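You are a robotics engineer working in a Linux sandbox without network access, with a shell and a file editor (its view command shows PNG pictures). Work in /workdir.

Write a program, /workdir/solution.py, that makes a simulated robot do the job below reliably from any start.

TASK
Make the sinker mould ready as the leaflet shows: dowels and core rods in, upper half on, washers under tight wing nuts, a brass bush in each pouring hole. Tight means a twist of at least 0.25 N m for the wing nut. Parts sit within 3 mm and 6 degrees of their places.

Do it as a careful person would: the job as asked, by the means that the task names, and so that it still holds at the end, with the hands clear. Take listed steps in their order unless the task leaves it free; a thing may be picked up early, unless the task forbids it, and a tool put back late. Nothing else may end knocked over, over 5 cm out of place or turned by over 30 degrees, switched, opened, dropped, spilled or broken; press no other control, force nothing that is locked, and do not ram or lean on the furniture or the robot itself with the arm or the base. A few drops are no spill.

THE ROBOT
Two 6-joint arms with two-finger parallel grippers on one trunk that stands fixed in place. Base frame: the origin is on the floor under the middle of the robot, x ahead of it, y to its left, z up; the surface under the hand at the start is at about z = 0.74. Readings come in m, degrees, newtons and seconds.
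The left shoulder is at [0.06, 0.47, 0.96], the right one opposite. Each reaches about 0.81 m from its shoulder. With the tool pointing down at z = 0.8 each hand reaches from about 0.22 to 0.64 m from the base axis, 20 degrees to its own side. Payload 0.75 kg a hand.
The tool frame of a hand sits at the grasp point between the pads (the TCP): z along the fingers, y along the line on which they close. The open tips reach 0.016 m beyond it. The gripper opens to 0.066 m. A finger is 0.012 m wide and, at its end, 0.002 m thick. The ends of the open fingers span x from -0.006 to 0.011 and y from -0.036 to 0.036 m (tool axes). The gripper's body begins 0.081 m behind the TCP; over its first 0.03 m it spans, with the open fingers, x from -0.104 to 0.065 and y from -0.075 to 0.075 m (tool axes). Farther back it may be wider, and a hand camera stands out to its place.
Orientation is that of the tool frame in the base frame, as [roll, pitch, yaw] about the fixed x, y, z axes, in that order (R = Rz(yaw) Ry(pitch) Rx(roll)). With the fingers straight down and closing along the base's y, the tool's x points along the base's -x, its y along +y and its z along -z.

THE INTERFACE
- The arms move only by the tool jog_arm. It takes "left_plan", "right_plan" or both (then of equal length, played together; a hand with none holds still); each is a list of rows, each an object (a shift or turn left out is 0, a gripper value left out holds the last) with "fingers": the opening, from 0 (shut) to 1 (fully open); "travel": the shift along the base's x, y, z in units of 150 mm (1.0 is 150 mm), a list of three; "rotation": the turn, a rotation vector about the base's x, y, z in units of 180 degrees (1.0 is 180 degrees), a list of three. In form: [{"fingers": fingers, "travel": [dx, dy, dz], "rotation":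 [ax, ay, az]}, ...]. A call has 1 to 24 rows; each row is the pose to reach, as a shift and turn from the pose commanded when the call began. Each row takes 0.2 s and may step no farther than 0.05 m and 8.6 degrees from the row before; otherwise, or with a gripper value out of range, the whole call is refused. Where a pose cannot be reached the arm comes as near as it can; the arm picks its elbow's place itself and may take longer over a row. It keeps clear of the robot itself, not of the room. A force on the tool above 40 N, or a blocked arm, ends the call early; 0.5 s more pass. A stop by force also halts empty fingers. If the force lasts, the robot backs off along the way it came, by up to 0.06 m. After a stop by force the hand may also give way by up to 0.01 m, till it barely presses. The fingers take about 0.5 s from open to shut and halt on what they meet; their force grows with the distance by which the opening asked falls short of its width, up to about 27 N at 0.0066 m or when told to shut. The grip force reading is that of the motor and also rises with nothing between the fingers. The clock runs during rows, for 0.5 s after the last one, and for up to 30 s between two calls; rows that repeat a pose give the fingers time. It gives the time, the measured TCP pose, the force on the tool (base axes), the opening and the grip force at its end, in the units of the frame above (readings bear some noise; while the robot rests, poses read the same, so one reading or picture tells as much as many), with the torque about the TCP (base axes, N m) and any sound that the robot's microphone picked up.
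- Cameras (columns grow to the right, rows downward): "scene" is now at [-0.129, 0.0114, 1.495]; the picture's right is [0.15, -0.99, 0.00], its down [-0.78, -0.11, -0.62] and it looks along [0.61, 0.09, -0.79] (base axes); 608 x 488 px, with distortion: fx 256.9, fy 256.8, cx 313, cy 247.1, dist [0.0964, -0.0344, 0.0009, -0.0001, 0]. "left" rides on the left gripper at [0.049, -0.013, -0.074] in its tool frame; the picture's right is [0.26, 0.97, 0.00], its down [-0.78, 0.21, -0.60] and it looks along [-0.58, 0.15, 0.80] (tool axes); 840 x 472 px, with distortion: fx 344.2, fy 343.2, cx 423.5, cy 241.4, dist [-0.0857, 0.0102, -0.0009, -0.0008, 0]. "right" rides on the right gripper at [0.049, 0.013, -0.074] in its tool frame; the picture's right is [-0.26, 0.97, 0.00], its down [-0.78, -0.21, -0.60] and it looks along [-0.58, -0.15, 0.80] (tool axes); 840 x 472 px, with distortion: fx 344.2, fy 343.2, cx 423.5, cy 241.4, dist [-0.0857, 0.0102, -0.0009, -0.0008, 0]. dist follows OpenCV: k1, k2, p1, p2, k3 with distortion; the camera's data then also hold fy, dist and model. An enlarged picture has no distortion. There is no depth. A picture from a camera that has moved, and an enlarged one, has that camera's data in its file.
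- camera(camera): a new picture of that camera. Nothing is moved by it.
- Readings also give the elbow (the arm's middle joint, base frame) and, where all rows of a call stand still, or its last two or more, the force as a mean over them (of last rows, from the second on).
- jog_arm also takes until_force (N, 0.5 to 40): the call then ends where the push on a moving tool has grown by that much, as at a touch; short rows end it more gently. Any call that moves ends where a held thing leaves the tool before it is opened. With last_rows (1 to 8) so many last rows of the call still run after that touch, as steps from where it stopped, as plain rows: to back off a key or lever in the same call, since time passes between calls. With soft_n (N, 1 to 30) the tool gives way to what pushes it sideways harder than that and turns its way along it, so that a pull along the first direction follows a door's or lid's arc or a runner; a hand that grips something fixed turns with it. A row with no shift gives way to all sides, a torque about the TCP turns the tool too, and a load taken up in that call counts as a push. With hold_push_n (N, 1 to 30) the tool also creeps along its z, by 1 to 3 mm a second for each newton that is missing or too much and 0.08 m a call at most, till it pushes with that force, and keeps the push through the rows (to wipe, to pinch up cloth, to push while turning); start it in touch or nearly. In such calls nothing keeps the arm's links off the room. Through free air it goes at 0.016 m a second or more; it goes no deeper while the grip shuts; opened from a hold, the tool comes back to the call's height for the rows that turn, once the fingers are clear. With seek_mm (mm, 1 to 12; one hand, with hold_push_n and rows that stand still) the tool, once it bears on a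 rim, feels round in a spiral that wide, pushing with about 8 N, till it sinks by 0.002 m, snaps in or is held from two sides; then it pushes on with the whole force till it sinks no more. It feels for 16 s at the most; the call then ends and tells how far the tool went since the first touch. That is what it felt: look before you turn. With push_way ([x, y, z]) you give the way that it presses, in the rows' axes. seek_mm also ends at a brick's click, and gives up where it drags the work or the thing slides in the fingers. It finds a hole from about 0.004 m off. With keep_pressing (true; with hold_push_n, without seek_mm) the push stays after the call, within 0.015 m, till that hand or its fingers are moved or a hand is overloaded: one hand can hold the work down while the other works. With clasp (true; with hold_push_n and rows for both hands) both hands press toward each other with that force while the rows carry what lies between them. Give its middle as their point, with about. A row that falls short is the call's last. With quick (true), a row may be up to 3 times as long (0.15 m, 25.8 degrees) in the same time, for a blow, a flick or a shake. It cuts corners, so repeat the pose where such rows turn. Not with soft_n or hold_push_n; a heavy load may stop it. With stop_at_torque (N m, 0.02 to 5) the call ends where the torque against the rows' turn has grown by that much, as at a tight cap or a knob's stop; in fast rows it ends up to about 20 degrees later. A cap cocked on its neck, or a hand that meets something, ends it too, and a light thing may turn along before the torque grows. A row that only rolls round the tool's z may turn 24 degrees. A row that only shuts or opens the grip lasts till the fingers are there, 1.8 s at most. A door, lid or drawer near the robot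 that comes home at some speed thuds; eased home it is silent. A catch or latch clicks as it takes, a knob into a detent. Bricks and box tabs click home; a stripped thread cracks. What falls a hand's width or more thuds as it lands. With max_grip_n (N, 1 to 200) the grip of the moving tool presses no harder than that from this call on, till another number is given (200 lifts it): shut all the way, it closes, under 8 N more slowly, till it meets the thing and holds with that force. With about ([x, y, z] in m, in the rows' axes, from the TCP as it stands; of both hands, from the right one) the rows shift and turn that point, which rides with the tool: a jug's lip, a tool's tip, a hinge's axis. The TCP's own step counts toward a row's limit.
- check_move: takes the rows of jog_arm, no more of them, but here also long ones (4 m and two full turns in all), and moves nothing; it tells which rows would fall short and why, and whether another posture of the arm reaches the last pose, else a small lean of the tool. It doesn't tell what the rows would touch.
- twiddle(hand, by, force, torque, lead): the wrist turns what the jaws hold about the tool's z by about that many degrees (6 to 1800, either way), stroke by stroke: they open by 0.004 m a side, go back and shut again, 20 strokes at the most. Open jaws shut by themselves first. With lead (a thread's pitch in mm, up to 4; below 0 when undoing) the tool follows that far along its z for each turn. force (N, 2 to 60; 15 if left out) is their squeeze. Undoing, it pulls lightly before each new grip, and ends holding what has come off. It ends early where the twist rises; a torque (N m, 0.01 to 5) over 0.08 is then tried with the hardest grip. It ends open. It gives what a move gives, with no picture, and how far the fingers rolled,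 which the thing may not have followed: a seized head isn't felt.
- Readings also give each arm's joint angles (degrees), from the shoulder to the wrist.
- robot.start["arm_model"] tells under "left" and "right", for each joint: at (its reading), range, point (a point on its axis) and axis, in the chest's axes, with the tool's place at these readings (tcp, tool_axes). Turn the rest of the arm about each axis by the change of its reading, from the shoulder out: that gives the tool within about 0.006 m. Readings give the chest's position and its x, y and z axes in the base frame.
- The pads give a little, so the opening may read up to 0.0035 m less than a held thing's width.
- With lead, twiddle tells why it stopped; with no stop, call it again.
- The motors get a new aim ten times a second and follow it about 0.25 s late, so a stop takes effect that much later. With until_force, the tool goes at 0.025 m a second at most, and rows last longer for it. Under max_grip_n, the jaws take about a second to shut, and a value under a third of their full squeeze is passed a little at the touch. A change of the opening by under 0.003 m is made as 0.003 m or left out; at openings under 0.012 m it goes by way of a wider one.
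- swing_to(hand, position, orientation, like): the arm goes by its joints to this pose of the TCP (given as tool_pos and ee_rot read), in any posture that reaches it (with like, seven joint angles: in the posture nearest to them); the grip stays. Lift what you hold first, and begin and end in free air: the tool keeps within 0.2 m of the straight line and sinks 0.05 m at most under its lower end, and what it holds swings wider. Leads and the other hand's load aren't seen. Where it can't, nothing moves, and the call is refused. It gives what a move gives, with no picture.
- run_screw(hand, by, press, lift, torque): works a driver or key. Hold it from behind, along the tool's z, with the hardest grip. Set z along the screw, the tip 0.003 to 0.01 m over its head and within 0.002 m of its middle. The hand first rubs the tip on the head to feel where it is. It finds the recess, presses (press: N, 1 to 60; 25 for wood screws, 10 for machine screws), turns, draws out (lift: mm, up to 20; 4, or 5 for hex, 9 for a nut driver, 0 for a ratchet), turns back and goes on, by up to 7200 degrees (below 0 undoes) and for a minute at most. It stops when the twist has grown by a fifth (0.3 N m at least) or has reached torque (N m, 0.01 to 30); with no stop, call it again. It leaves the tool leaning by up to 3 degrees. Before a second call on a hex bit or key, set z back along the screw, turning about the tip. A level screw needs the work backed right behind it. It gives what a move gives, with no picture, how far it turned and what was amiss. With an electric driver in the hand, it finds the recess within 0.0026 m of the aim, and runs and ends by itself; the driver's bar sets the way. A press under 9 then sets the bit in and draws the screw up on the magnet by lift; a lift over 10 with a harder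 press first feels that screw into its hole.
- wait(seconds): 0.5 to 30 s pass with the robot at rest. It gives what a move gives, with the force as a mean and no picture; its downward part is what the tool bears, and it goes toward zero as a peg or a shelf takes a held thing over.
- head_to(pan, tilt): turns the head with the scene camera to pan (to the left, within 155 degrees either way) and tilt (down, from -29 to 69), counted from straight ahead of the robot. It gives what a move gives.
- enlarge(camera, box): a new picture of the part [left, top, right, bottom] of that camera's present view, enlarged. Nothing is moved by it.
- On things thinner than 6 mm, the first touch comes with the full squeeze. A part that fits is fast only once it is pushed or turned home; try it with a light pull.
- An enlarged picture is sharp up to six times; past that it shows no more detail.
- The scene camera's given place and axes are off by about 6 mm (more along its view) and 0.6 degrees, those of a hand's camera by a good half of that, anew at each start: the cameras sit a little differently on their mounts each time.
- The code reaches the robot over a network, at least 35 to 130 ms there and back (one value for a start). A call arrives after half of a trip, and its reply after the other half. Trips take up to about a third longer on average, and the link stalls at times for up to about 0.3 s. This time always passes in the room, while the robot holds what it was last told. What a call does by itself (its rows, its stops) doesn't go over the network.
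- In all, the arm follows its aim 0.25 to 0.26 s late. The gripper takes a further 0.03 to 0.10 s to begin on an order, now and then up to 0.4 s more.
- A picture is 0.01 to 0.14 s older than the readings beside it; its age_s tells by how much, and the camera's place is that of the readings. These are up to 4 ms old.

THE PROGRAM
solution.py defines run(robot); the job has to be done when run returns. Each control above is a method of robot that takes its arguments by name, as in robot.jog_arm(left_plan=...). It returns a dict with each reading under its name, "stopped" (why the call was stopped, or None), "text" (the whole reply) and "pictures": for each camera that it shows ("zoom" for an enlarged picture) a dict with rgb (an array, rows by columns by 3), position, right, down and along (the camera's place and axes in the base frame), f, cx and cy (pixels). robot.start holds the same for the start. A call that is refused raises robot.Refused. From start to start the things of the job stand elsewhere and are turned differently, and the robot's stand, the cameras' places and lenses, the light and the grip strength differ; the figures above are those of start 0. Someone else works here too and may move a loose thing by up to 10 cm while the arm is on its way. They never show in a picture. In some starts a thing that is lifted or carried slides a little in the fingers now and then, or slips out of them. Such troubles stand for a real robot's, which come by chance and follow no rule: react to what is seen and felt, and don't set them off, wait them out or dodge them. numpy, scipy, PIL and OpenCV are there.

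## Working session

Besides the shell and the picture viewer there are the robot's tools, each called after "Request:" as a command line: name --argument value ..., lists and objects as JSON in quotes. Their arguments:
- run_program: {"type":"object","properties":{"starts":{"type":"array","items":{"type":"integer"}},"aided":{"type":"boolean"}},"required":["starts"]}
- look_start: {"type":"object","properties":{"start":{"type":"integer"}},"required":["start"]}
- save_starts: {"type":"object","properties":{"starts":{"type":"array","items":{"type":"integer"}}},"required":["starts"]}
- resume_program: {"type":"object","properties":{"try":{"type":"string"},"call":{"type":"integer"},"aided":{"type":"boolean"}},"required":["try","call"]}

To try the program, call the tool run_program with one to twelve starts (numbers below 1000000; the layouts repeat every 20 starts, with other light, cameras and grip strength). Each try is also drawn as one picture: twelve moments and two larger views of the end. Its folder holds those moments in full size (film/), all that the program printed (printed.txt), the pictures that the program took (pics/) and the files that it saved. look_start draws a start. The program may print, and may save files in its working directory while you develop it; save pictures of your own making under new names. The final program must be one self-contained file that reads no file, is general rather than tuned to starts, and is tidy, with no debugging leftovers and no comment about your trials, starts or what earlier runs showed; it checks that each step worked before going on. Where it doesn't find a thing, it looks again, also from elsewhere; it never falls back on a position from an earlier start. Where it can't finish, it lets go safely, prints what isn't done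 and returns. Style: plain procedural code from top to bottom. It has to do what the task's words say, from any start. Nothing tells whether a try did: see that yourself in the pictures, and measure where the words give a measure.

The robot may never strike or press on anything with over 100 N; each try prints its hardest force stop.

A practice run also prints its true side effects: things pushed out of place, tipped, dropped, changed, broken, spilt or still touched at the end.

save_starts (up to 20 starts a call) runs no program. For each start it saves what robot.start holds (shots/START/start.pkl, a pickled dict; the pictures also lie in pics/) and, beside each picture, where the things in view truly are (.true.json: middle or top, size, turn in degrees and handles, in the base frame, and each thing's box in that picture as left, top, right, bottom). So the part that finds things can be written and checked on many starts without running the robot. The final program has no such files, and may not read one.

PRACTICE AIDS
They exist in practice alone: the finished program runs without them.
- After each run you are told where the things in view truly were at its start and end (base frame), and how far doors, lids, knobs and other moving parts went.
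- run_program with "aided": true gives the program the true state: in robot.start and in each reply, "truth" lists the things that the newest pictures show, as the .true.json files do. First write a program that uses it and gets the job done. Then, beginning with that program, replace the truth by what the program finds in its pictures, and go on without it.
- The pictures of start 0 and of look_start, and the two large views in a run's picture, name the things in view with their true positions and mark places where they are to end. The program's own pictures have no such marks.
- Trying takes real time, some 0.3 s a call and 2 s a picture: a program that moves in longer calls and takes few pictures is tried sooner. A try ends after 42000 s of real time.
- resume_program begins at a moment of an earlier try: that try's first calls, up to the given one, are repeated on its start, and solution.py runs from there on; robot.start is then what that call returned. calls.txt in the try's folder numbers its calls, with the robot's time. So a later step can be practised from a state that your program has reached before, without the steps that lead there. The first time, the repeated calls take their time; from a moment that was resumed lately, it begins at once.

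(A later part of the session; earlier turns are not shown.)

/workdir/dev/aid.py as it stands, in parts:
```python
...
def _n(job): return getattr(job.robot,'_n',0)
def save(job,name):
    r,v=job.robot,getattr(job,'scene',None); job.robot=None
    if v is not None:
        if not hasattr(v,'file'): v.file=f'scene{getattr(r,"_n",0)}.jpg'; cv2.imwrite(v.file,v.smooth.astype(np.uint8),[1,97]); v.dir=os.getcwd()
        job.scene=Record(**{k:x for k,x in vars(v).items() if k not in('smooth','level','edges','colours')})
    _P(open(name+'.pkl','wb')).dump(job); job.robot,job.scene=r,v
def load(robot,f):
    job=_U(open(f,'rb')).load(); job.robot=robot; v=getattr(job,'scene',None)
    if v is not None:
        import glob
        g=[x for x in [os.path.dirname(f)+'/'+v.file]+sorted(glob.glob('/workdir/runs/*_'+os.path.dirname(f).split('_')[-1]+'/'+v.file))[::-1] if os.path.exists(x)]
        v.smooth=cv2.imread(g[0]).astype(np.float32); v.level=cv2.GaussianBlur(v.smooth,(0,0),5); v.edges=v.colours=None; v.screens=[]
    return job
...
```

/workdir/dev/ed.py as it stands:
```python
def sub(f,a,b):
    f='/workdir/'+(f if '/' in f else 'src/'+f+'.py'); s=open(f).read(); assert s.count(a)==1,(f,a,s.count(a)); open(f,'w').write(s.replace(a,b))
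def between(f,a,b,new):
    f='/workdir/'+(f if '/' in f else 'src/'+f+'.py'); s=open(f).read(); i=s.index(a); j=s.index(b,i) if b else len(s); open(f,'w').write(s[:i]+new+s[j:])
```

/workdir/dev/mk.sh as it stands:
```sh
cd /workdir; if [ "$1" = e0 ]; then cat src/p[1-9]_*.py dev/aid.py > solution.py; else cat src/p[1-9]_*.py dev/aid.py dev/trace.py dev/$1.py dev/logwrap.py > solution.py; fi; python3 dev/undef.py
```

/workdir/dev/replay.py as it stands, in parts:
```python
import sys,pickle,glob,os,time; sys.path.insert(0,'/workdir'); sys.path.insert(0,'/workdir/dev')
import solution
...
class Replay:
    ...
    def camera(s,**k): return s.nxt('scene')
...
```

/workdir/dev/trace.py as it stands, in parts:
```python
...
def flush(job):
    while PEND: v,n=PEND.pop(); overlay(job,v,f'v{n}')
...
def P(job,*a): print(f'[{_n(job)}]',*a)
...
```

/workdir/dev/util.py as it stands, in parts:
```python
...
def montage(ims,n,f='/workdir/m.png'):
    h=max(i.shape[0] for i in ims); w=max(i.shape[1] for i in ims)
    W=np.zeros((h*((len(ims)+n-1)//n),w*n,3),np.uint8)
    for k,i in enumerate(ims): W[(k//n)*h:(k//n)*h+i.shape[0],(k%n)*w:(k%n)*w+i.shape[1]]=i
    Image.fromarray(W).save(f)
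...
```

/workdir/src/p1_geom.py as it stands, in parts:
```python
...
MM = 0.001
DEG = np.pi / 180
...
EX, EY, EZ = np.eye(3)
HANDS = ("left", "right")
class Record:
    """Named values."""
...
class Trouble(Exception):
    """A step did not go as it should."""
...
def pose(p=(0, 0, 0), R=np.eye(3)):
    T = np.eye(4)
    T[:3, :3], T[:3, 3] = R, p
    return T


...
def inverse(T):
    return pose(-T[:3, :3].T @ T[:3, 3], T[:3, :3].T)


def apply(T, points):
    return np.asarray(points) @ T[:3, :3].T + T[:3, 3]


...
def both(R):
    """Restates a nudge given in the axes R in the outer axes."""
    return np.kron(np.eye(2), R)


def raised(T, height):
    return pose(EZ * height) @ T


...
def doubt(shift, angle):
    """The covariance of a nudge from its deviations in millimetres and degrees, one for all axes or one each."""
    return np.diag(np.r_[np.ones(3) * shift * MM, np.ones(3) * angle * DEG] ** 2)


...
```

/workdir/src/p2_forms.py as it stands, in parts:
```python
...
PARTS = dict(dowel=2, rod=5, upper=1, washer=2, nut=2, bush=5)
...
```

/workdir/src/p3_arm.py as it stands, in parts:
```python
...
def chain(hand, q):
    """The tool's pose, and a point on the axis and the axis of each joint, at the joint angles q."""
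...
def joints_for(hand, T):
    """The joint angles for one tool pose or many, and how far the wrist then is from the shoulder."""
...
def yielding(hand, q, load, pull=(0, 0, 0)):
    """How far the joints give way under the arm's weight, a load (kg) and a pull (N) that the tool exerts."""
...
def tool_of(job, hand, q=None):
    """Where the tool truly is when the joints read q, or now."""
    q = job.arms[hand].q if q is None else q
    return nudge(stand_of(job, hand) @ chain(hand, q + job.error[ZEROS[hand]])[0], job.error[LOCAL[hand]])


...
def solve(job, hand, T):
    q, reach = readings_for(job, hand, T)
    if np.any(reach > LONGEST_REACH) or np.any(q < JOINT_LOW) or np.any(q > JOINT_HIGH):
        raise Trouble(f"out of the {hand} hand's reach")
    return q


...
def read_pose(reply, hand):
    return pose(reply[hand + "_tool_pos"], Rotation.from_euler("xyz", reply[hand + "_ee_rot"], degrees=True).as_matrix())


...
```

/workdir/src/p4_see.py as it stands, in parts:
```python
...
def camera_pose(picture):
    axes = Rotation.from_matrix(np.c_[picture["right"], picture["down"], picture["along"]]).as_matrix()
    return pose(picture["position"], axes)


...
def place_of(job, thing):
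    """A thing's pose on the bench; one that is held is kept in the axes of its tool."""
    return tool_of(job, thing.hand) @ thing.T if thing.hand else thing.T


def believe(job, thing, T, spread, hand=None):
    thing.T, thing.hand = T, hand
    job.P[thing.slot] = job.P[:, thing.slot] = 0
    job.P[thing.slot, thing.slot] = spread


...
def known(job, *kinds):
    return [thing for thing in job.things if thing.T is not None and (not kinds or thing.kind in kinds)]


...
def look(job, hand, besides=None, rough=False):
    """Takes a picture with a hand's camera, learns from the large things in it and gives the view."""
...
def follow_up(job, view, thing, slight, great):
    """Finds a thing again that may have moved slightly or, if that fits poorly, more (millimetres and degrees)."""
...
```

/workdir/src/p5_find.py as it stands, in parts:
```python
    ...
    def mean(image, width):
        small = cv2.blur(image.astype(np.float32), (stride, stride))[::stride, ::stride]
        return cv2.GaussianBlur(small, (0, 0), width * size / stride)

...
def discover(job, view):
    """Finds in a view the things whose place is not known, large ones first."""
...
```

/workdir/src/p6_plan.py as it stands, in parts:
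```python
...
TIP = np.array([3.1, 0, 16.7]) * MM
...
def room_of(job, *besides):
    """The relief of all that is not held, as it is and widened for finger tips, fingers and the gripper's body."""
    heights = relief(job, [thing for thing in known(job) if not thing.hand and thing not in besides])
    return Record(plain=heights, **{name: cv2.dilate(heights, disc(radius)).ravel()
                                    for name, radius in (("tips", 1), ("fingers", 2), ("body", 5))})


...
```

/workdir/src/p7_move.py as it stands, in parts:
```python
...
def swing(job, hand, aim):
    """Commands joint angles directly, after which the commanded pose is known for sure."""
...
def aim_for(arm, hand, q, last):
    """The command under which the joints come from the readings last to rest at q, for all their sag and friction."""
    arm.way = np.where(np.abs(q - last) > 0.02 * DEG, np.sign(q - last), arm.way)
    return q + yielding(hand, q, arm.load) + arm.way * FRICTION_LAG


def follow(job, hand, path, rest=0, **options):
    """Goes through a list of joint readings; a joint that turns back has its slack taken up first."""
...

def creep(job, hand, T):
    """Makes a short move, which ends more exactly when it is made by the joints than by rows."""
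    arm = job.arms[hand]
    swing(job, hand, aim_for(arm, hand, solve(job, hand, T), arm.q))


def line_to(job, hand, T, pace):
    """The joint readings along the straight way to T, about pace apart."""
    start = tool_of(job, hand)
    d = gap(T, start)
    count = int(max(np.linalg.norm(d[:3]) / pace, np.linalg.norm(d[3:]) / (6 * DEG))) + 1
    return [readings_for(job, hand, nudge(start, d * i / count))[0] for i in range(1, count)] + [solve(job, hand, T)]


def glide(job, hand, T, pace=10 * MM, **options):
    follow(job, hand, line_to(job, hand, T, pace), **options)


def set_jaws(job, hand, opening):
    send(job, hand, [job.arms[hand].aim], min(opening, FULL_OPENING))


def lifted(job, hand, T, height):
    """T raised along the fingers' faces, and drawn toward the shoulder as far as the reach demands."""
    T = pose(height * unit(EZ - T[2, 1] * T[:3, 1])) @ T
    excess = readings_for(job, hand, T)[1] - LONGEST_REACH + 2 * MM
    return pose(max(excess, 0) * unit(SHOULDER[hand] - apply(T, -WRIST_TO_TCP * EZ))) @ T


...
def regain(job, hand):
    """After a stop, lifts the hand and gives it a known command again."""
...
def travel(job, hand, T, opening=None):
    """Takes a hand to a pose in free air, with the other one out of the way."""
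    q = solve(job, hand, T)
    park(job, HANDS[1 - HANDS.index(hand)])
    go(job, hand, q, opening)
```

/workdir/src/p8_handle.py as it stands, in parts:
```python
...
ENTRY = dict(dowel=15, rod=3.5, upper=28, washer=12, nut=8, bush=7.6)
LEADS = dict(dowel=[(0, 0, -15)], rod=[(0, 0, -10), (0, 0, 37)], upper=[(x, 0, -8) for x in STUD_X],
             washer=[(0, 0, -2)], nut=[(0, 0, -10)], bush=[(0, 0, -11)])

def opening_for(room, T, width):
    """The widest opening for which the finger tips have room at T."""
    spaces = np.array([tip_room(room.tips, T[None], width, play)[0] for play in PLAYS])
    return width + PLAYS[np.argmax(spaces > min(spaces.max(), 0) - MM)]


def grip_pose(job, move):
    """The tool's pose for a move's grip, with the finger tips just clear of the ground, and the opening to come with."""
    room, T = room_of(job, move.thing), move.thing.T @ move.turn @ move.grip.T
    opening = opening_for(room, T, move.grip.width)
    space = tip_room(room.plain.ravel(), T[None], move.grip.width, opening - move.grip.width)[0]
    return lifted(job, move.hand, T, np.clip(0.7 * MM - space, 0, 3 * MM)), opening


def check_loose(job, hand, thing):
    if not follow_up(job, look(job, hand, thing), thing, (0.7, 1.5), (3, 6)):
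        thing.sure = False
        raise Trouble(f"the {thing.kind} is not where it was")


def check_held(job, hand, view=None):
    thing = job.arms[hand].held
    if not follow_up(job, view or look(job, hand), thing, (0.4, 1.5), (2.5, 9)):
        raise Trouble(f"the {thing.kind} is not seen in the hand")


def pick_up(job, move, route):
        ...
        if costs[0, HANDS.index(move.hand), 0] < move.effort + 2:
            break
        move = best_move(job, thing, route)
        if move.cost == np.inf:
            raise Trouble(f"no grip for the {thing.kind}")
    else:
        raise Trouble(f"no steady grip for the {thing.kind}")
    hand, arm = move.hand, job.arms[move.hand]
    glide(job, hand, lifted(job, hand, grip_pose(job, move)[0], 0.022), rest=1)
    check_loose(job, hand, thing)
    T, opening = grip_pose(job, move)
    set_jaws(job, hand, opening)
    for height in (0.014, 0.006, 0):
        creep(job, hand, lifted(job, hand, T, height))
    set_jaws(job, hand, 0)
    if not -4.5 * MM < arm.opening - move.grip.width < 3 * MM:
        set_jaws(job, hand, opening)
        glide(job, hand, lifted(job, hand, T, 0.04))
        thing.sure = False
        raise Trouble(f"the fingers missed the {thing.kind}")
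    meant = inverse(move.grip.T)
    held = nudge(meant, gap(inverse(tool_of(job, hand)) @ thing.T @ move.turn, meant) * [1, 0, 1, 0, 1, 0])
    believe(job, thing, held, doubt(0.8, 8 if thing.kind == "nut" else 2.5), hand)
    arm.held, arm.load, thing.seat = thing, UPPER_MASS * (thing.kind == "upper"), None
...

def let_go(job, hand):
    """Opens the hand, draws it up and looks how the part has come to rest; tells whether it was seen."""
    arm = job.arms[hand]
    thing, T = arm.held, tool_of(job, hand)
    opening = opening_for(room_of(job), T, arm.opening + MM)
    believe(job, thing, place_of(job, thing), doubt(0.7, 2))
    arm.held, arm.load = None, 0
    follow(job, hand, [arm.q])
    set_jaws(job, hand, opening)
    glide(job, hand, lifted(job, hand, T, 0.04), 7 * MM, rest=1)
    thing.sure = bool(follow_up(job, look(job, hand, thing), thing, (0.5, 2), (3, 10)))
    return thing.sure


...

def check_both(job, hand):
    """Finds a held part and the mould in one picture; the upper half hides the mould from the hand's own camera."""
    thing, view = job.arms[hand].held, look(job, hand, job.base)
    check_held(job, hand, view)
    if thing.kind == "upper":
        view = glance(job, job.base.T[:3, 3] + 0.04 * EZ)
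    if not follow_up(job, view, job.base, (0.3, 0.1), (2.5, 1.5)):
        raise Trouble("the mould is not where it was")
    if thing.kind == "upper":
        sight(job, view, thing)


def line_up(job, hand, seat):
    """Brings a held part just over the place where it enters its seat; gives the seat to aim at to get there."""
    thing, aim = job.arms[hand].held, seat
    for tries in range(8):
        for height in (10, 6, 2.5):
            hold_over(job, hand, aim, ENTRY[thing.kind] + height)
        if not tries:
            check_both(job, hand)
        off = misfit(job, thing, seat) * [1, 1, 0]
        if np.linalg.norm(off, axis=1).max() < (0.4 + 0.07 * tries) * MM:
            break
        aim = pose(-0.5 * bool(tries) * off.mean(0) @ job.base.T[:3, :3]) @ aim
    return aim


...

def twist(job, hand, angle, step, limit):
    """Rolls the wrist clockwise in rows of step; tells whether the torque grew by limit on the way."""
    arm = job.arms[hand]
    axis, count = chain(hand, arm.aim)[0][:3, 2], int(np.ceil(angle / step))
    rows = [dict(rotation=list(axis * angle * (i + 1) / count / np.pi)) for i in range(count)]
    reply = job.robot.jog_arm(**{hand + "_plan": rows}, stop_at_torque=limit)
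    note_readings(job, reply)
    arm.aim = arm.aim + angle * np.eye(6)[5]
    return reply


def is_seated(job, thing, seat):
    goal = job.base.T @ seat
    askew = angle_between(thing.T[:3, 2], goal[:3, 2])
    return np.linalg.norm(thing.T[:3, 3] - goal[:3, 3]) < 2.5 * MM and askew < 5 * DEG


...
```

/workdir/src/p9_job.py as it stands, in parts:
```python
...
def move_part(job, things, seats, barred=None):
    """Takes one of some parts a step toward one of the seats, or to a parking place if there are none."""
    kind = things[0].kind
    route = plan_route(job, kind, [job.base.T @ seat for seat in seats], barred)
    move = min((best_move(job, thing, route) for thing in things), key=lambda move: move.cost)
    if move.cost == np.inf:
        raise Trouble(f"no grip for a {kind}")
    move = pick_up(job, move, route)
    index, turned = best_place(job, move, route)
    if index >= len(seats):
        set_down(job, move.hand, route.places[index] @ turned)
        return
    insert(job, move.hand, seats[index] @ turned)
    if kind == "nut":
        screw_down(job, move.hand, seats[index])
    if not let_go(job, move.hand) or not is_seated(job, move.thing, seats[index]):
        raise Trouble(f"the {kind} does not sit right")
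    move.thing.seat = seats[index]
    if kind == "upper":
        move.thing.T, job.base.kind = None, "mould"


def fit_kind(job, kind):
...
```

```bash
cd /workdir; grep -v "^  File\|^    \|^Trace" runs/020_start55/out.txt | cut -c1-170
```

```text
[ 0.51 -0.22  0.76]
[5] inspect upper True [505.7, -219.4, 760.5] err[4.7, 6.6, 0.5] tilt 0/0
[5] PICK upper [505.7, -219.4, 760.5] right grip 21 cost 1.0/0.2
[7]   see upper  0.82 w162 [0.0, 0.1, 0.2, -0.0, -0.2, 0.0] err[4.8, 6.6, 0.6] tilt 0/0
[9]   see upper  0.83 w121 [-0.1, 0.2, 0.1, 0.0, 0.1, 0.0] err[4.8, 6.7, 0.6] tilt 0/0
[10]   jaws 62.0 -> 61.7
[14]   jaws 0.0 -> 51.9
[16]   see upper held 0.82 w87 [0.9, 0.1, 0.3, -0.3, -0.0, 0.1] err[4.0, 6.5, 0.3] tilt 1/1
[16] INSERT [0.0, 18.0, 40.0]
[19]   see upper held 0.82 w87 [0.0, 0.0, -0.0, -0.2, 0.0, -0.0] err[1.8, 3.8, -0.1] tilt 1/1
[20]   see base  0.80 w237 [0.0, -0.1, 0.0, 0.0, -0.0, 0.0] err[1.9, 5.3, -0.0] tilt 0/0
[24]   see upper held 0.82 w87 [-0.1, -0.0, -0.0, -0.1, 0.0, -0.0] err[1.2, 4.9, 0.5] tilt 1/1
[25]   see base  0.81 w174 [-0.0, -0.0, 0.0, 0.0, -0.0, -0.0] err[1.9, 5.2, -0.0] tilt 0/0
[25]   misfit [[-0.9, 1.7, 32.4], [-1.2, 1.6, 34.6]] F [-0.4  0.4 -0.7]
[28]   misfit [[-1.1, 1.5, 31.4], [-0.0, 1.9, 33.2]] F [-4.7 -7.8 -1.9]
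[31]   misfit [[-0.1, 1.8, 33.5], [0.2, 1.9, 35.3]] F [-10.8 -16.3  -5.2]
[34]   misfit [[-1.1, 0.3, 30.2], [-0.6, 0.5, 32.0]] F [ 8.9 13.4 -6.8]
[37]   misfit [[-0.8, -0.5, 29.9], [-0.5, -0.3, 31.7]] F [-3.7 -6.6 -3. ]
[40]   misfit [[0.9, 0.6, 32.8], [1.7, 0.9, 34.9]] F [ 2.8  2.6 -0.4]
[43]   misfit [[-0.7, -1.0, 30.0], [0.3, -0.6, 31.8]] F [10.6 15.6 -6.8]
[46]   misfit [[0.7, 0.3, 32.8], [0.8, 0.3, 35.3]] F [ 1.4  2.5 -0.4]
[49]   see upper held 0.82 w87 [-0.1, 0.0, -0.0, -0.1, 0.1, -0.0] err[1.7, 4.4, 0.6] tilt 1/1
[50]   see base  0.79 w185 [-0.0, -0.0, -0.0, -0.0, -0.0, -0.0] err[1.9, 5.1, -0.0] tilt 0/0
[50]   misfit [[0.2, -0.1, 24.3], [0.9, 0.1, 27.1]] F [2.  1.6 0.1]
[54]   see upper held 0.82 w87 [-0.0, 0.0, 0.0, -0.1, 0.0, -0.0] err[1.7, 4.8, -0.0] tilt 1/1
[55]   see base  0.81 w173 [-0.0, 0.0, 0.0, -0.0, -0.0, 0.0] err[1.9, 5.1, -0.0] tilt 0/0
[55]   misfit [[-1.7, 0.2, 31.2], [-1.1, 0.4, 32.9]] F [ 6.2  9.  -6.7]
[58]   misfit [[-0.6, 1.8, 32.4], [-0.0, 2.0, 34.4]] F [-1.2 -3.5 -1.7]
[61]   misfit [[-1.0, 0.7, 31.5], [0.2, 1.2, 33.2]] F [ 8.7 15.6 -6.3]
[64]   misfit [[-0.4, 0.3, 32.0], [0.4, 0.6, 33.7]] F [ 7.7 13.9 -6.1]
[67]   misfit [[-0.1, 0.1, 31.1], [-0.2, 0.1, 32.8]] F [ 2.3  3.4 -0.9]
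[70]   see upper held 0.82 w87 [-0.0, -0.0, 0.0, -0.2, -0.0, -0.0] err[1.3, 5.0, 0.3] tilt 1/1
[71]   see base  0.80 w190 [-0.0, 0.0, -0.0, -0.0, 0.0, -0.0] err[1.9, 5.2, -0.0] tilt 0/0
[71]   misfit [[0.3, 0.4, 24.1], [0.2, 0.4, 26.6]] F [1.5 3.1 0. ]
[75]   see upper held 0.82 w87 [-0.0, 0.0, 0.0, -0.1, -0.0, -0.0] err[1.4, 4.4, 0.8] tilt 0/0
[76]   see base  0.80 w172 [-0.0, -0.0, -0.0, -0.0, 0.0, 0.0] err[1.9, 5.1, -0.0] tilt 0/0
[76]   misfit [[-1.5, 0.8, 31.2], [-1.3, 0.8, 32.4]] F [-3.7 -5.5 -1.8]
[79]   misfit [[-1.1, 2.0, 31.2], [-0.6, 2.2, 33.1]] F [ 9.5 14.8 -6.2]
[82]   misfit [[-0.1, 0.8, 30.9], [0.4, 1.0, 32.1]] F [ 0.7  1.4 -8.6]
[85]   misfit [[-0.4, -0.2, 30.9], [-0.2, -0.2, 32.5]] F [10.3 16.3 -6.5]
[88]   see upper held 0.82 w87 [-0.0, 0.0, -0.0, -0.1, -0.0, -0.0] err[1.4, 4.4, -0.1] tilt 0/0
[89]   see base  0.79 w188 [-0.0, 0.0, -0.0, -0.0, 0.0, 0.0] err[1.8, 5.2, -0.0] tilt 0/0
[89]   misfit [[-1.2, -0.3, 24.0], [-0.5, -0.0, 25.6]] F [ 0.4  1.9 -0.7]
[93]   see upper held 0.81 w87 [0.0, 0.0, 0.0, -0.1, 0.2, -0.0] err[2.0, 4.8, 0.8] tilt 1/1
[94]   see base  0.81 w188 [0.0, 0.1, 0.0, 0.0, -0.0, 0.0] err[1.9, 5.2, -0.0] tilt 0/0
[94]   misfit [[-1.5, 0.9, 30.8], [-1.2, 1.0, 33.0]] F [-6.9 -9.9 -3.9]
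[97]   misfit [[-1.1, 1.2, 31.9], [-1.1, 1.2, 33.1]] F [-3.1 -4.7 -1.3]
[100]   misfit [[0.0, 0.6, 30.5], [0.8, 0.9, 32.1]] F [ -7.4 -10.6  -3.8]
[103]   misfit [[-1.0, 0.0, 31.3], [-0.3, 0.3, 32.9]] F [ 3.3  4.4 -7.1]
[106]   misfit [[0.2, 1.4, 32.3], [0.8, 1.7, 34.3]] F [ 3.   2.7 -1.2]
[109]   misfit [[-0.1, -0.4, 32.7], [0.4, -0.2, 34.0]] F [ 5.4  9.2 -6.2]
[112]   see upper held 0.81 w87 [-0.1, -0.0, 0.0, -0.2, -0.0, -0.0] err[2.0, 5.0, 0.6] tilt 1/0
[113]   see base  0.80 w186 [0.0, -0.1, 0.0, -0.0, -0.0, -0.0] err[1.9, 5.2, -0.0] tilt 0/0
[113]   misfit [[0.6, -0.7, 24.7], [1.0, -0.6, 26.5]] F [ 1.4  2.8 -0.9]
[117]   see upper held 0.80 w91 [-0.3, 0.1, 2.4, -1.0, -0.1, -0.0] err[2.3, 4.8, 1.6] tilt 1/1
[118]   see base  0.80 w169 [0.0, -0.0, 0.0, -0.0, -0.0, -0.0] err[1.9, 5.1, -0.0] tilt 0/0
[118]   misfit [[-1.3, 0.9, 28.9], [-0.2, 1.3, 29.3]] F [11.7 16.3 -5.6]
[121]   misfit [[-0.2, 1.8, 29.6], [0.6, 2.1, 31.5]] F [ 2.5  3.8 -2. ]
[124]   misfit [[-1.3, -0.0, 30.6], [-0.4, 0.3, 31.8]] F [ 5.5  9.  -7.1]
[127]   misfit [[-0.4, 1.3, 32.7], [-0.1, 1.4, 34.6]] F [ 9.9 15.1 -5.8]
[130]   misfit [[-0.6, 0.1, 30.3], [0.1, 0.4, 32.6]] F [ 9.8 15.7 -6.4]
[133]   see upper held 0.82 w91 [-0.1, 0.0, 0.5, 0.0, 0.3, 0.0] err[1.2, 4.7, 0.5] tilt 1/1
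[134]   see base  0.80 w183 [-0.0, 0.1, -0.0, -0.0, 0.0, 0.0] err[1.9, 5.2, -0.0] tilt 0/0
[134]   misfit [[-1.1, -1.7, 21.4], [-1.0, -1.7, 23.6]] F [ -8.3 -12.5  -3. ]
[138]   misfit [[-0.7, 0.9, 0.8], [0.5, 1.4, 3.4]] F [1.5 1.9 0. ]
[139]   misfit [[-0.5, 1.2, -0.5], [0.7, 1.7, 2.1]] F [-0.3  0.   4.4]
[140]   misfit [[0.3, 2.0, -1.1], [0.6, 2.1, 2.2]] F [2.4 2.7 9.2]
[142]   jaws 62.9 -> 62.9
[144]   see upper  0.85 w141 [-0.1, -0.6, 0.5, -0.7, -0.3, 0.1] err[1.4, 5.1, 1.0] tilt 0/0
[144] SEATED upper True [1.1, -0.7, 1.0]
[144] PICK washer [370.7, -136.8, 761.8] right grip 7 cost 0.4/0.0
[146]   see washer  0.82 w83 [0.1, 0.1, -0.0, -0.5, 0.9, 0.1] err[3.8, 5.2, 0.7] tilt 3/0
[148]   see washer  0.82 w83 [-0.1, 0.1, -0.0, -0.7, 1.0, 0.1] err[3.7, 5.3, 0.7] tilt 2/0
[149]   jaws 31.8 -> 31.9
[153]   jaws 0.0 -> 20.7
[155]   see washer held 0.85 w64 [-0.2, 0.1, -0.1, -0.8, 0.9, 0.0] err[3.2, 5.1, 0.1] tilt 1/0
[155] INSERT [-106.0, 18.0, 50.0]
[157]   see washer held 0.82 w64 [0.0, 0.1, 0.0, -0.0, 0.5, -0.0] err[2.3, 5.7, 0.5] tilt 1/2
[157]   see mould  0.79 w191 [0.2, 0.3, 0.0, -0.0, 0.0, 0.0] err[2.1, 5.7, -0.0] tilt 0/0
[161]   see washer held 0.83 w64 [0.0, -0.1, -0.1, 0.1, -0.2, -0.0] err[2.6, 4.9, 0.0] tilt 0/1
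[161]   see mould  0.78 w167 [0.0, -0.1, 0.0, -0.0, 0.0, -0.0] err[2.1, 5.7, -0.0] tilt 0/0
[161]   misfit [[-0.1, 0.5, 14.8]] F [ 0.5 -0.8  3.1]
[164]   misfit [[0.1, 0.1, 15.0]] F [1.3 2.3 2.8]
[166]   misfit [[0.2, 0.2, 8.1]] F [0.5 1.1 6.5]
[167]   misfit [[0.9, 0.8, 7.0]] F [ 0.  -1.1 13.1]
[168]   misfit [[1.7, 1.2, 6.1]] F [-0.5 -2.6 14.3]
[169]   misfit [[2.2, 2.0, 4.6]] F [-0.7 -2.1 15.7]
[171]   jaws 30.5 -> 30.2
[173]   see washer  0.83 w65 [-2.5, -2.6, -1.7, -0.2, -0.6, -0.0] err[3.2, 5.7, 2.9] tilt 1/0
[173] SEATED washer False [-0.8, 1.9, 2.9]
[173] TROUBLE the washer does not sit right
<run_path>.Trouble: the washer does not sit right
```

```bash
cd /workdir; cat > dev/jl.py <<'EOF'
from replay import *
def swings(d,load=lambda i:0):
    L=pickle.load(open(f'/workdir/runs/{d}/log.pkl','rb')); last={h:None for h in HANDS}; out=[]
    for i,(n,k,r) in enumerate(L):
        if 'left_tool_pos' not in r: continue
        q={h:joints_for(h,read_pose(r,h))[0] for h in HANDS}
        if n=='swing_to' and last[k['hand']] is not None:
            h=k['hand']; aim=joints_for(h,pose(k['position'],Rotation.from_euler('xyz',k['orientation'],degrees=True).as_matrix()))[0]
            out.append((i,h,aim,q[h],last[h],(aim-q[h]-yielding(h,q[h],load(i))),r))
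        last=q
    return out
if __name__=='__main__':
    a,b=int(sys.argv[2]),int(sys.argv[3]); pa=None
    for i,h,aim,q,q0,lag,r in swings(sys.argv[1],lambda i:float(sys.argv[4])):
        if a<=i<b: print(i,'da',(aim-pa)/DEG if pa is not None else '','dq',(q-q0)/DEG,'lag',lag/DEG)
        pa=aim
EOF
cd dev; python3 jl.py 020_start55 21 48 0.5; python3 - <<'EOF'
from replay import *
L=pickle.load(open('/workdir/runs/020_start55/log.pkl','rb'))
for i in range(162,174):
    n,k,r=L[i]
    if 'right_opening' in r: print(i,n,r['right_tool_pos'],r['right_ee_rot'],r['right_opening'],[(t['centre'],t['tilt']) for t in r.get('truth',[]) if 'washer' in t['name']][:1])
montage([cv2.imread(f'/workdir/runs/020_start55/v{i}.jpg')[...,::-1] for i in (161,173,134,144)],2)
EOF
```

```text
21 da [ 24.31   2.68 -18.92  19.08   4.23 179.89] dq [-0.08  0.63  1.69  0.02 -2.07  0.01] lag [-0.11  1.15  0.89 -0.64 -0.37  0.13]
22 da [ 0.    0.27  0.26  0.03 -0.52 -0.38] dq [-0.03  0.32  0.1   0.07 -0.35 -0.01] lag [-0.08  1.11  1.04 -0.69 -0.54 -0.25]
23 da [ 0.22  0.24  0.22  0.02 -0.46 -0.07] dq [ 0.    0.03  0.53 -0.04 -0.64 -0.06] lag [ 0.14  1.32  0.73 -0.63 -0.36 -0.26]
26 da [-0.03 -2.74 -1.31 -0.03  1.48  0.46] dq [ 0.04  0.15 -0.35  0.03  0.76  0.16] lag [ 0.06 -1.57 -0.25 -0.69  0.34  0.04]
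27 da [-0.22  0.27  1.17  0.03 -1.03 -0.39] dq [-0.02 -0.06  0.65 -0.07 -0.89 -0.08] lag [-0.14 -1.25  0.27 -0.58  0.21 -0.27]
28 da [ 0.    2.44  0.22  0.02 -0.46 -0.07] dq [-0.02 -0.08  0.08 -0.04 -0.22 -0.01] lag [-0.12  1.27  0.41 -0.51 -0.02 -0.33]
29 da [-0.07 -2.86 -1.08 -0.04  1.35  0.07] dq [ 0.    0.11 -0.78 -0.05  1.33 -0.09] lag [-0.19 -1.7   0.1  -0.51 -0.02 -0.18]
30 da [ 0.    0.27  1.16  0.03 -1.03 -0.08] dq [-0.03 -0.19  1.13  0.01 -1.32  0.04] lag [-0.16 -1.24  0.13 -0.49  0.28 -0.3 ]
31 da [ 0.    2.44 -0.68  0.02  0.05 -0.07] dq [-0.02  0.1  -0.8   0.03  0.45 -0.14] lag [-0.14  1.11  0.25 -0.5  -0.11 -0.24]
32 da [-0.05 -2.92  0.83 -0.04  0.79  0.08] dq [-0.11 -0.07  0.51  0.05  0.28 -0.08] lag [-0.07 -1.75  0.57 -0.59  0.38 -0.08]
33 da [ 0.22  0.27  0.26  0.03 -1.03 -0.08] dq [ 0.04 -0.07  0.39  0.11 -0.54  0.06] lag [ 0.11 -1.41  0.43 -0.69 -0.11 -0.22]
34 da [-0.    0.24  0.22  0.02 -0.46 -0.07] dq [ 0.01  0.14 -0.25  0.05 -0.15 -0.1 ] lag [ 0.1  -1.31  0.91 -0.72 -0.4  -0.2 ]
35 da [-0.27 -0.49 -1.42 -0.05  1.51  0.41] dq [-0.08 -0.12 -0.76  0.05  1.34 -0.08] lag [-0.08 -1.68  0.25 -0.83 -0.25  0.29]
36 da [ 0.22  0.27  1.16  0.03 -1.03 -0.08] dq [ 0.02 -0.09  0.95 -0.15 -1.29  0.35] lag [ 0.12 -1.31  0.45 -0.62  0.03 -0.14]
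37 da [ 0.    2.44  0.21  0.02 -0.45 -0.37] dq [ 0.05 -0.07  0.42  0.01 -0.52 -0.39] lag [ 0.07  1.2   0.25 -0.6   0.1  -0.12]
38 da [-0.23 -2.61 -1.57 -0.05  1.58  0.46] dq [ 0.04  0.14 -1.45 -0.08  1.78  0.34] lag [-0.21 -1.55  0.13 -0.58 -0.12 -0.  ]
39 da [ 0.    0.27  1.16  0.03 -1.03 -0.38] dq [-0.06 -0.07  0.59  0.01 -0.89 -0.04] lag [-0.14 -1.21  0.7  -0.55 -0.25 -0.35]
40 da [-0.    2.44  0.22  0.02 -0.46 -0.07] dq [-0.03 -0.06  0.25 -0.06 -0.61 -0.14] lag [-0.11  1.29  0.67 -0.46 -0.08 -0.28]
41 da [ 0.26 -2.88 -0.14 -0.05  1.32  0.47] dq [-0.01  0.    0.14  0.05  0.94 -0.03] lag [ 0.15 -1.6   0.38 -0.57  0.27  0.22]
42 da [ 0.    0.27  0.26  0.03 -1.03 -0.08] dq [ 0.01  0.   -0.02 -0.    0.02  0.02] lag [ 0.14 -1.33  0.66 -0.54 -0.78  0.11]
43 da [-0.    0.24  0.22  0.02 -0.46 -0.37] dq [ 0.   -0.06  0.55  0.07 -1.28  0.  ] lag [ 0.14 -1.03  0.33 -0.58  0.07 -0.26]
44 da [ 0.01 -0.41 -1.59 -0.06  1.58  0.49] dq [ 0.08 -0.07 -1.28 -0.16  1.55  0.11] lag [ 0.07 -1.37  0.03 -0.48  0.09  0.12]
45 da [-0.22  0.27  1.16  0.03 -1.03 -0.38] dq [-0.03  0.04  0.1   0.14 -0.47 -0.09] lag [-0.12 -1.13  1.09 -0.6  -0.46 -0.17]
46 da [-0.    2.44  0.22  0.02 -0.46 -0.07] dq [-0.09 -0.04  0.74  0.07 -0.81 -0.31] lag [-0.03  1.36  0.56 -0.65 -0.1   0.06]
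47 da [ 0.22  0.25  0.21  0.02 -0.45  0.23] dq [-0.02  0.24  0.23  0.02 -0.47  0.01] lag [ 0.21  1.37  0.54 -0.64 -0.08  0.27]
162 swing_to [0.3874, -0.0551, 0.8259] [-177.9, -0.4, -130.4] 0.0207 [([0.383, -0.057, 0.811], 1)]
163 swing_to [0.387, -0.0549, 0.8238] [-178.0, 0.0, -130.4] 0.0207 [([0.383, -0.057, 0.809], 1)]
164 swing_to [0.3874, -0.0549, 0.8208] [-178.1, 0.2, -130.4] 0.0207 [([0.383, -0.057, 0.806], 1)]
165 swing_to [0.3879, -0.0545, 0.8176] [-178.1, 0.0, -130.4] 0.0207 [([0.383, -0.056, 0.802], 4)]
166 swing_to [0.3875, -0.0548, 0.8138] [-178.2, 0.2, -130.2] 0.0206 [([0.383, -0.057, 0.799], 28)]
167 swing_to [0.3881, -0.0543, 0.8127] [-178.2, 0.5, -130.1] 0.0204 [([0.383, -0.057, 0.799], 27)]
168 swing_to [0.3888, -0.0539, 0.8118] [-178.1, 0.7, -130.0] 0.0193 [([0.383, -0.057, 0.798], 22)]
169 swing_to [0.3893, -0.0532, 0.8103] [-178.1, 0.9, -130.0] 0.0195 [([0.383, -0.057, 0.798], 21)]
170 jog_arm [0.3892, -0.0532, 0.81] [-178.1, 0.9, -130.0] 0.0193 [([0.383, -0.057, 0.798], 21)]
171 jog_arm [0.3892, -0.0533, 0.8102] [-178.0, 0.9, -129.9] 0.0302 [([0.382, -0.058, 0.79], 0)]
172 jog_arm [0.3884, -0.0525, 0.849] [-178.0, 0.8, -130.0] 0.0302 [([0.382, -0.058, 0.79], 0)]
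```

View /workdir/m.png

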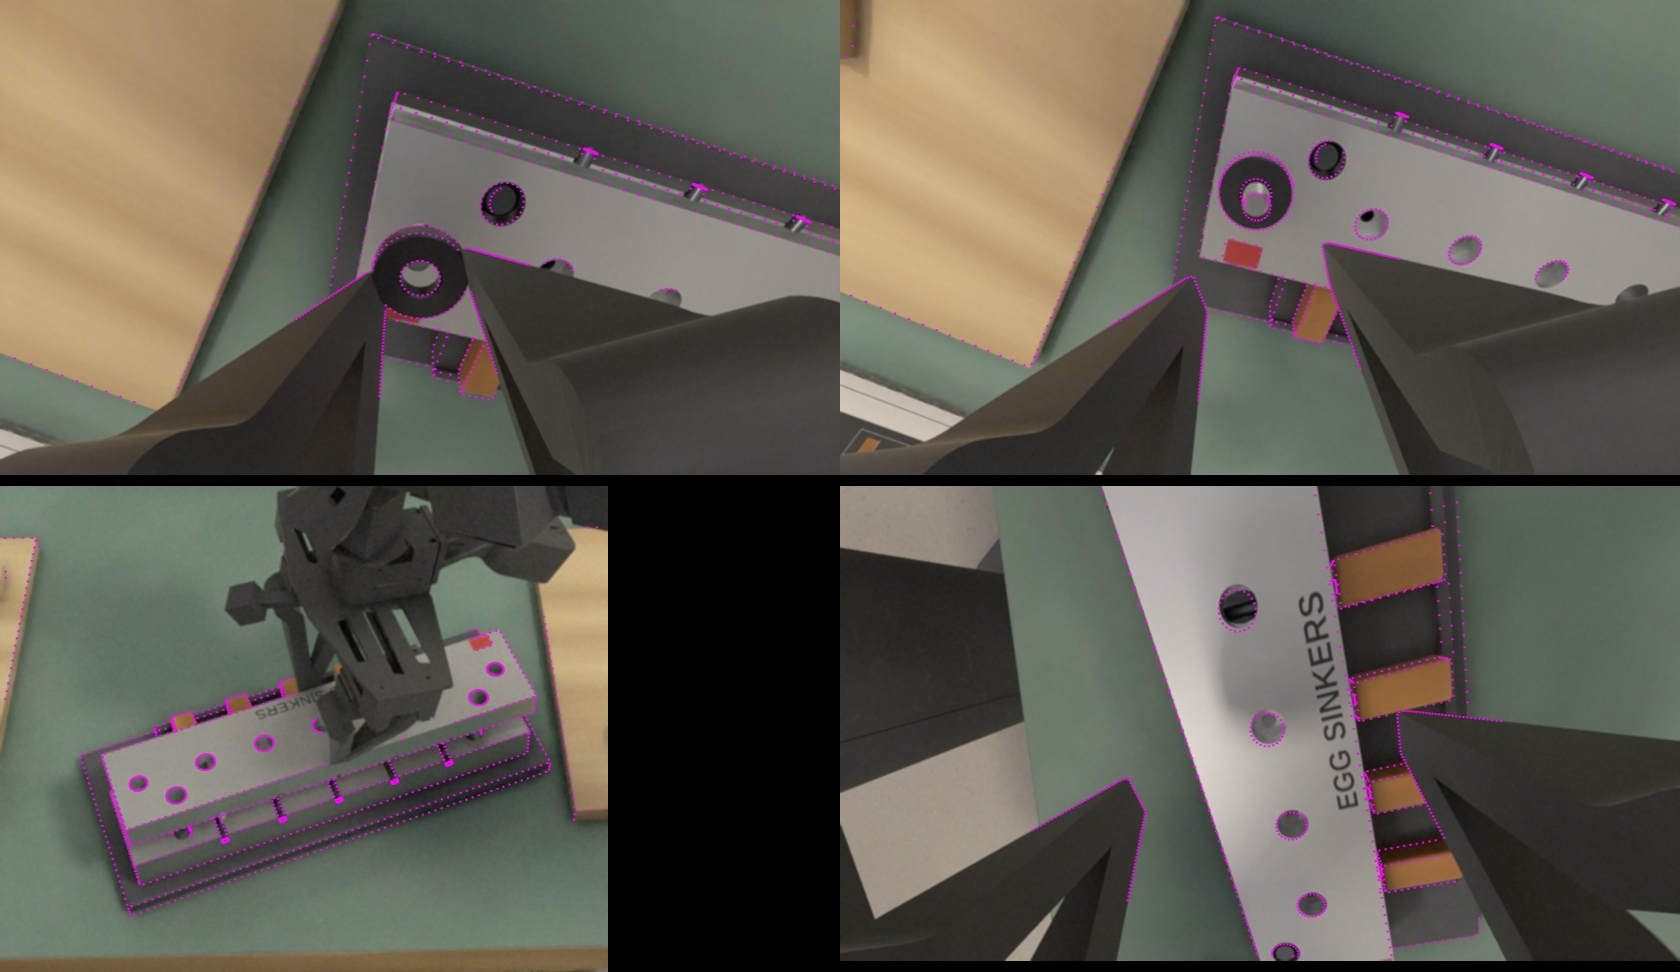

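```bash
cd /workdir; python3 - <<'EOF'
import sys; sys.path.insert(0,'/workdir/dev')
from ed import *
between('p7_move','def creep(','def line_to(','''def creep(job, hand, T, point=TIP):
    """Makes a short move that brings a point of the tool exactly to its place.

    The shoulder sticks too much for that, so it stays as it is and the tool leans a little instead.
    """
    arm, q = job.arms[hand], solve(job, hand, T)
    stay = arm.q[1] - q[1]
    if abs(stay) < 2 * DEG:
        tool, points, axes = chain(hand, q)
        effect = np.vstack([np.cross(axes, apply(tool, point) - points).T / 0.01, axes.T])
        q += np.insert(np.linalg.lstsq(np.delete(effect, 1, 1), -stay * effect[:, 1], rcond=None)[0], 1, stay)
        arm.way[1] = 0
    swing(job, hand, aim_for(arm, hand, q, arm.q))


''')
between('p8_handle','    glide(job, hand, lifted(job, hand, grip_pose(job, move)[0], 0.022)','    set_jaws(job, hand, 0)\n    if not','''    glide(job, hand, lifted(job, hand, grip_pose(job, move)[0], 0.016), rest=1)
    check_loose(job, hand, thing)
    T, opening = grip_pose(job, move)
    set_jaws(job, hand, opening)
    come_down(job, hand, T, TIP)
''')
sub('p8_handle','def check_loose(','''def come_down(job, hand, T, point):
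    """Lowers a point of the tool the last centimetre, making up for what the first steps missed."""
    extra = np.zeros(3)
    for height in (11, 7, 3, 0, 0, 0):
        goal = lifted(job, hand, T, height * MM)
        creep(job, hand, pose(extra) @ goal, point)
        off = apply(tool_of(job, hand), point) - apply(goal, point)
        if not height and off[2] < 0.6 * MM:
            break
        extra -= off * ([0.4, 0.4, 0] if height else [0, 0, 0.8])


def check_loose(''')
between('p8_handle','def let_go(','def check_both(','''def let_go(job, hand, seat=None):
    """Opens the hand, draws it up and looks how the part has come to rest, which may be in a seat."""
    arm = job.arms[hand]
    thing, T = arm.held, tool_of(job, hand)
    opening = opening_for(room_of(job), T, arm.opening + MM)
    if seat is None:
        believe(job, thing, place_of(job, thing), doubt(0.7, 2))
    else:
        believe(job, thing, job.base.T @ seat, both(job.base.T[:3, :3]) @ SEAT_PLAY[thing.kind] @ both(job.base.T[:3, :3].T))
    arm.held, arm.load, thing.sure = None, 0, False
    if thing.kind == "upper":
        follow(job, hand, [arm.q])
    set_jaws(job, hand, opening)
    glide(job, hand, lifted(job, hand, T, 0.04), 7 * MM, rest=1)
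    thing.sure = bool(follow_up(job, look(job, hand, thing), thing, (0.1, 1), (3, 10)))


def set_down(job, hand, goal):
    thing = job.arms[hand].held
    travel(job, hand, lifted(job, hand, goal @ inverse(thing.T), 0.035))
    glide(job, hand, lifted(job, hand, goal @ inverse(thing.T), 0.015), rest=1)
    check_held(job, hand)
    come_down(job, hand, raised(goal, -0.3 * MM) @ inverse(thing.T), thing.T[:3, 3])
    let_go(job, hand)


def misfit(job, thing, seat):
    """How far each leading point of a part is from where it belongs."""
    leads = np.array(LEADS[thing.kind]) * MM
    return apply(place_of(job, thing), leads) - apply(job.base.T @ seat, leads)


def hold_over(job, hand, seat, height):
    """Holds a part some millimetres over a seat."""
    thing = job.arms[hand].held
    lead = apply(thing.T, np.mean(LEADS[thing.kind], 0) * MM)
    creep(job, hand, raised(job.base.T @ seat, height * MM) @ inverse(thing.T), lead)


''')
between('p8_handle','def line_up(','def twist(','''def line_up(job, hand, seat, extra):
    """Brings a held part just over where it enters a seat; extra gathers what the aim has to lead by."""
    thing = job.arms[hand].held
    height = ENTRY[thing.kind] + 2.5
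    for tries in range(8):
        for more in (6, 3, 0):
            hold_over(job, hand, pose(extra) @ seat, height + more)
        if not tries:
            check_both(job, hand)
        off = misfit(job, thing, seat) @ job.base.T[:3, :3] - height * MM * EZ
        if np.linalg.norm(off[:, :2], axis=1).max() < (0.4 + 0.07 * tries) * MM:
            break
        extra -= off.mean(0) * (0.6 if tries else 0.3)


def insert(job, hand, seat):
    """Lowers a held part into its seat, with a new aim each time that it lands on the rim."""
    thing, extra = job.arms[hand].held, np.zeros(3)
    entry = ENTRY[thing.kind]
    travel(job, hand, lifted(job, hand, job.base.T @ seat @ inverse(thing.T), (entry + 25) * MM))
    check_both(job, hand)
    glide(job, hand, raised(job.base.T @ seat, (entry + 6) * MM) @ inverse(thing.T), 6 * MM)
    for tries in range(8):
        aim = pose(np.r_[job.dice.normal(size=2), 0] * 0.12 * tries * MM) @ seat
        line_up(job, hand, aim, extra)
        for depth in (1, 4, 7):
            hold_over(job, hand, pose(extra) @ aim, entry - depth)
            height = misfit(job, thing, seat)[:, 2].max() / MM
            if height < entry - 3 or height > entry - depth + 4:
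                break
        if thing.kind == "upper":
            check_both(job, hand)
        if thing.kind == "nut" or misfit(job, thing, seat)[:, 2].max() < max(entry - 2.5, 1.5) * MM:
            break
    else:
        raise Trouble(f"the {thing.kind} does not go in")
    for height in [] if thing.kind in ("nut", "washer") else [*range(int(entry) - 10, 0, -5), -1, -4, -7]:
        if misfit(job, thing, seat)[:, 2].mean() < 0.8 * MM:
            break
        hold_over(job, hand, pose(extra) @ aim, height)


''')
sub('p8_handle','''

def opening_for(''','''# How far a part that has been let into its seat may be from it.
SEAT_PLAY = {kind: doubt(np.array([0.4, 1.2 if kind == "rod" else 0.4, 2.5]), 0.5) for kind in PARTS}


def opening_for(''')
sub('p9_job','''    if not let_go(job, move.hand) or not is_seated(job, move.thing, seats[index]):''','''    let_go(job, move.hand, seats[index] @ turned)
    if not move.thing.sure or not is_seated(job, move.thing, seats[index]):''')
EOF
cat > dev/e7.py <<'EOF'
def screw_down(job,hand,seat): raise Trouble('stop')
def run(robot):
    job=load(robot,'/workdir/runs/018_start55/c300.pkl')
    plain=robot.camera(camera="scene")["pictures"]["scene"]; job.wide = Record(T=camera_pose(plain), f=plain["f"], centre=np.array([plain["cx"], plain["cy"]]))
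    up=known(job,'upper')[0]; up.T=None; discover(job,job.scene); up.sure=False; print(up.T[:3,3])
    try:
        for kind in ('upper','washer','nut'):
            for k in range(2):
                try: fit_kind(job,kind)
                except Trouble as e:
                    P(job,'TROUBLE',e)
                    if 'left the tool' not in str(e): raise
                    for h,arm in job.arms.items():
                        if arm.held:
                            th=arm.held; believe(job,th,raised(place_of(job,th),-.004),doubt(3,2)); arm.held=None; arm.load=0; th.sure=False; regain(job,h)
    finally: flush(job); save(job,f'c{_n(job)}')
EOF
bash dev/mk.sh e7; cat > dev/o.sh <<'EOF'
grep -v "^  File\|^    \|^Trace" /workdir/runs/$1/out.txt | cut -c1-${2:-150}
EOF
```

```text
(no output)
```

Request:
resume_program --try "018_start55" --call 300 --aided true

```text
start 55: the program ran to its end; ended at 654 s after 161 calls; force stops 0; side effects: none; picture: runs/021_start55/film.png
truly, at the start (base frame, m): sinker mould base middle [0.398, 0.07, 0.77], turned 95.0 degrees; core rod middle [0.366, 0.441, 0.758], turned -163.0 degrees; brass sprue bush middle [0.462, 0.439, 0.763], turned 139.0 degrees; core rod middle [0.477, 0.533, 0.751], turned -5.0 degrees; brass sprue bush middle [0.573, 0.482, 0.751], turned 88.0 degrees; core rod middle [0.389, 0.37, 0.758], turned -91.0 degrees; brass sprue bush middle [0.499, 0.369, 0.765], turned -91.0 degrees; core rod middle [0.388, 0.324, 0.758], turned -91.0 degrees; brass sprue bush middle [0.412, 0.416, 0.763], turned -3.0 degrees; core rod middle [0.388, 0.278, 0.758], turned -91.0 degrees; brass sprue bush middle [0.411, 0.453, 0.763], turned -179.0 degrees; upper mould half middle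 [0.501, -0.226, 0.76], turned -87.0 degrees; steel dowel middle [0.347, -0.311, 0.767], turned -63.0 degrees; thick washer middle [0.367, -0.142, 0.761], turned -87.0 degrees; steel dowel middle [0.444, -0.19, 0.767], turned 66.0 degrees; thick washer middle [0.37, -0.202, 0.761], turned -87.0 degrees
truly, at the end (base frame, m): sinker mould base middle [0.362, 0.048, 0.77], turned 111.0 degrees; core rod middle [0.383, -0.017, 0.772], turned 110.0 degrees; brass sprue bush middle [0.462, 0.439, 0.763], turned 139.0 degrees; core rod middle [0.335, 0.11, 0.772], turned 110.0 degrees; brass sprue bush middle [0.573, 0.482, 0.751], turned 88.0 degrees; core rod middle [0.347, 0.078, 0.772], turned 110.0 degrees; brass sprue bush middle [0.499, 0.369, 0.765], turned -91.0 degrees; core rod middle [0.371, 0.015, 0.772], turned 110.0 degrees; brass sprue bush middle [0.412, 0.416, 0.763], turned -3.0 degrees; core rod middle [0.359, 0.047, 0.772], turned 110.0 degrees; brass sprue bush middle [0.411, 0.453, 0.763], turned -179.0 degrees; upper mould half middle [0.346, 0.041, 0.78], turned 110.0 degrees; steel dowel middle [0.363, -0.047, 0.772], turned 47.0 degrees; thick washer middle [0.382, -0.058, 0.79], turned -88.0 degrees; steel dowel middle [0.3, 0.12, 0.772], turned 167.0 degrees; thick washer middle [0.309, 0.141, 0.79], turned 142.0 degrees
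```

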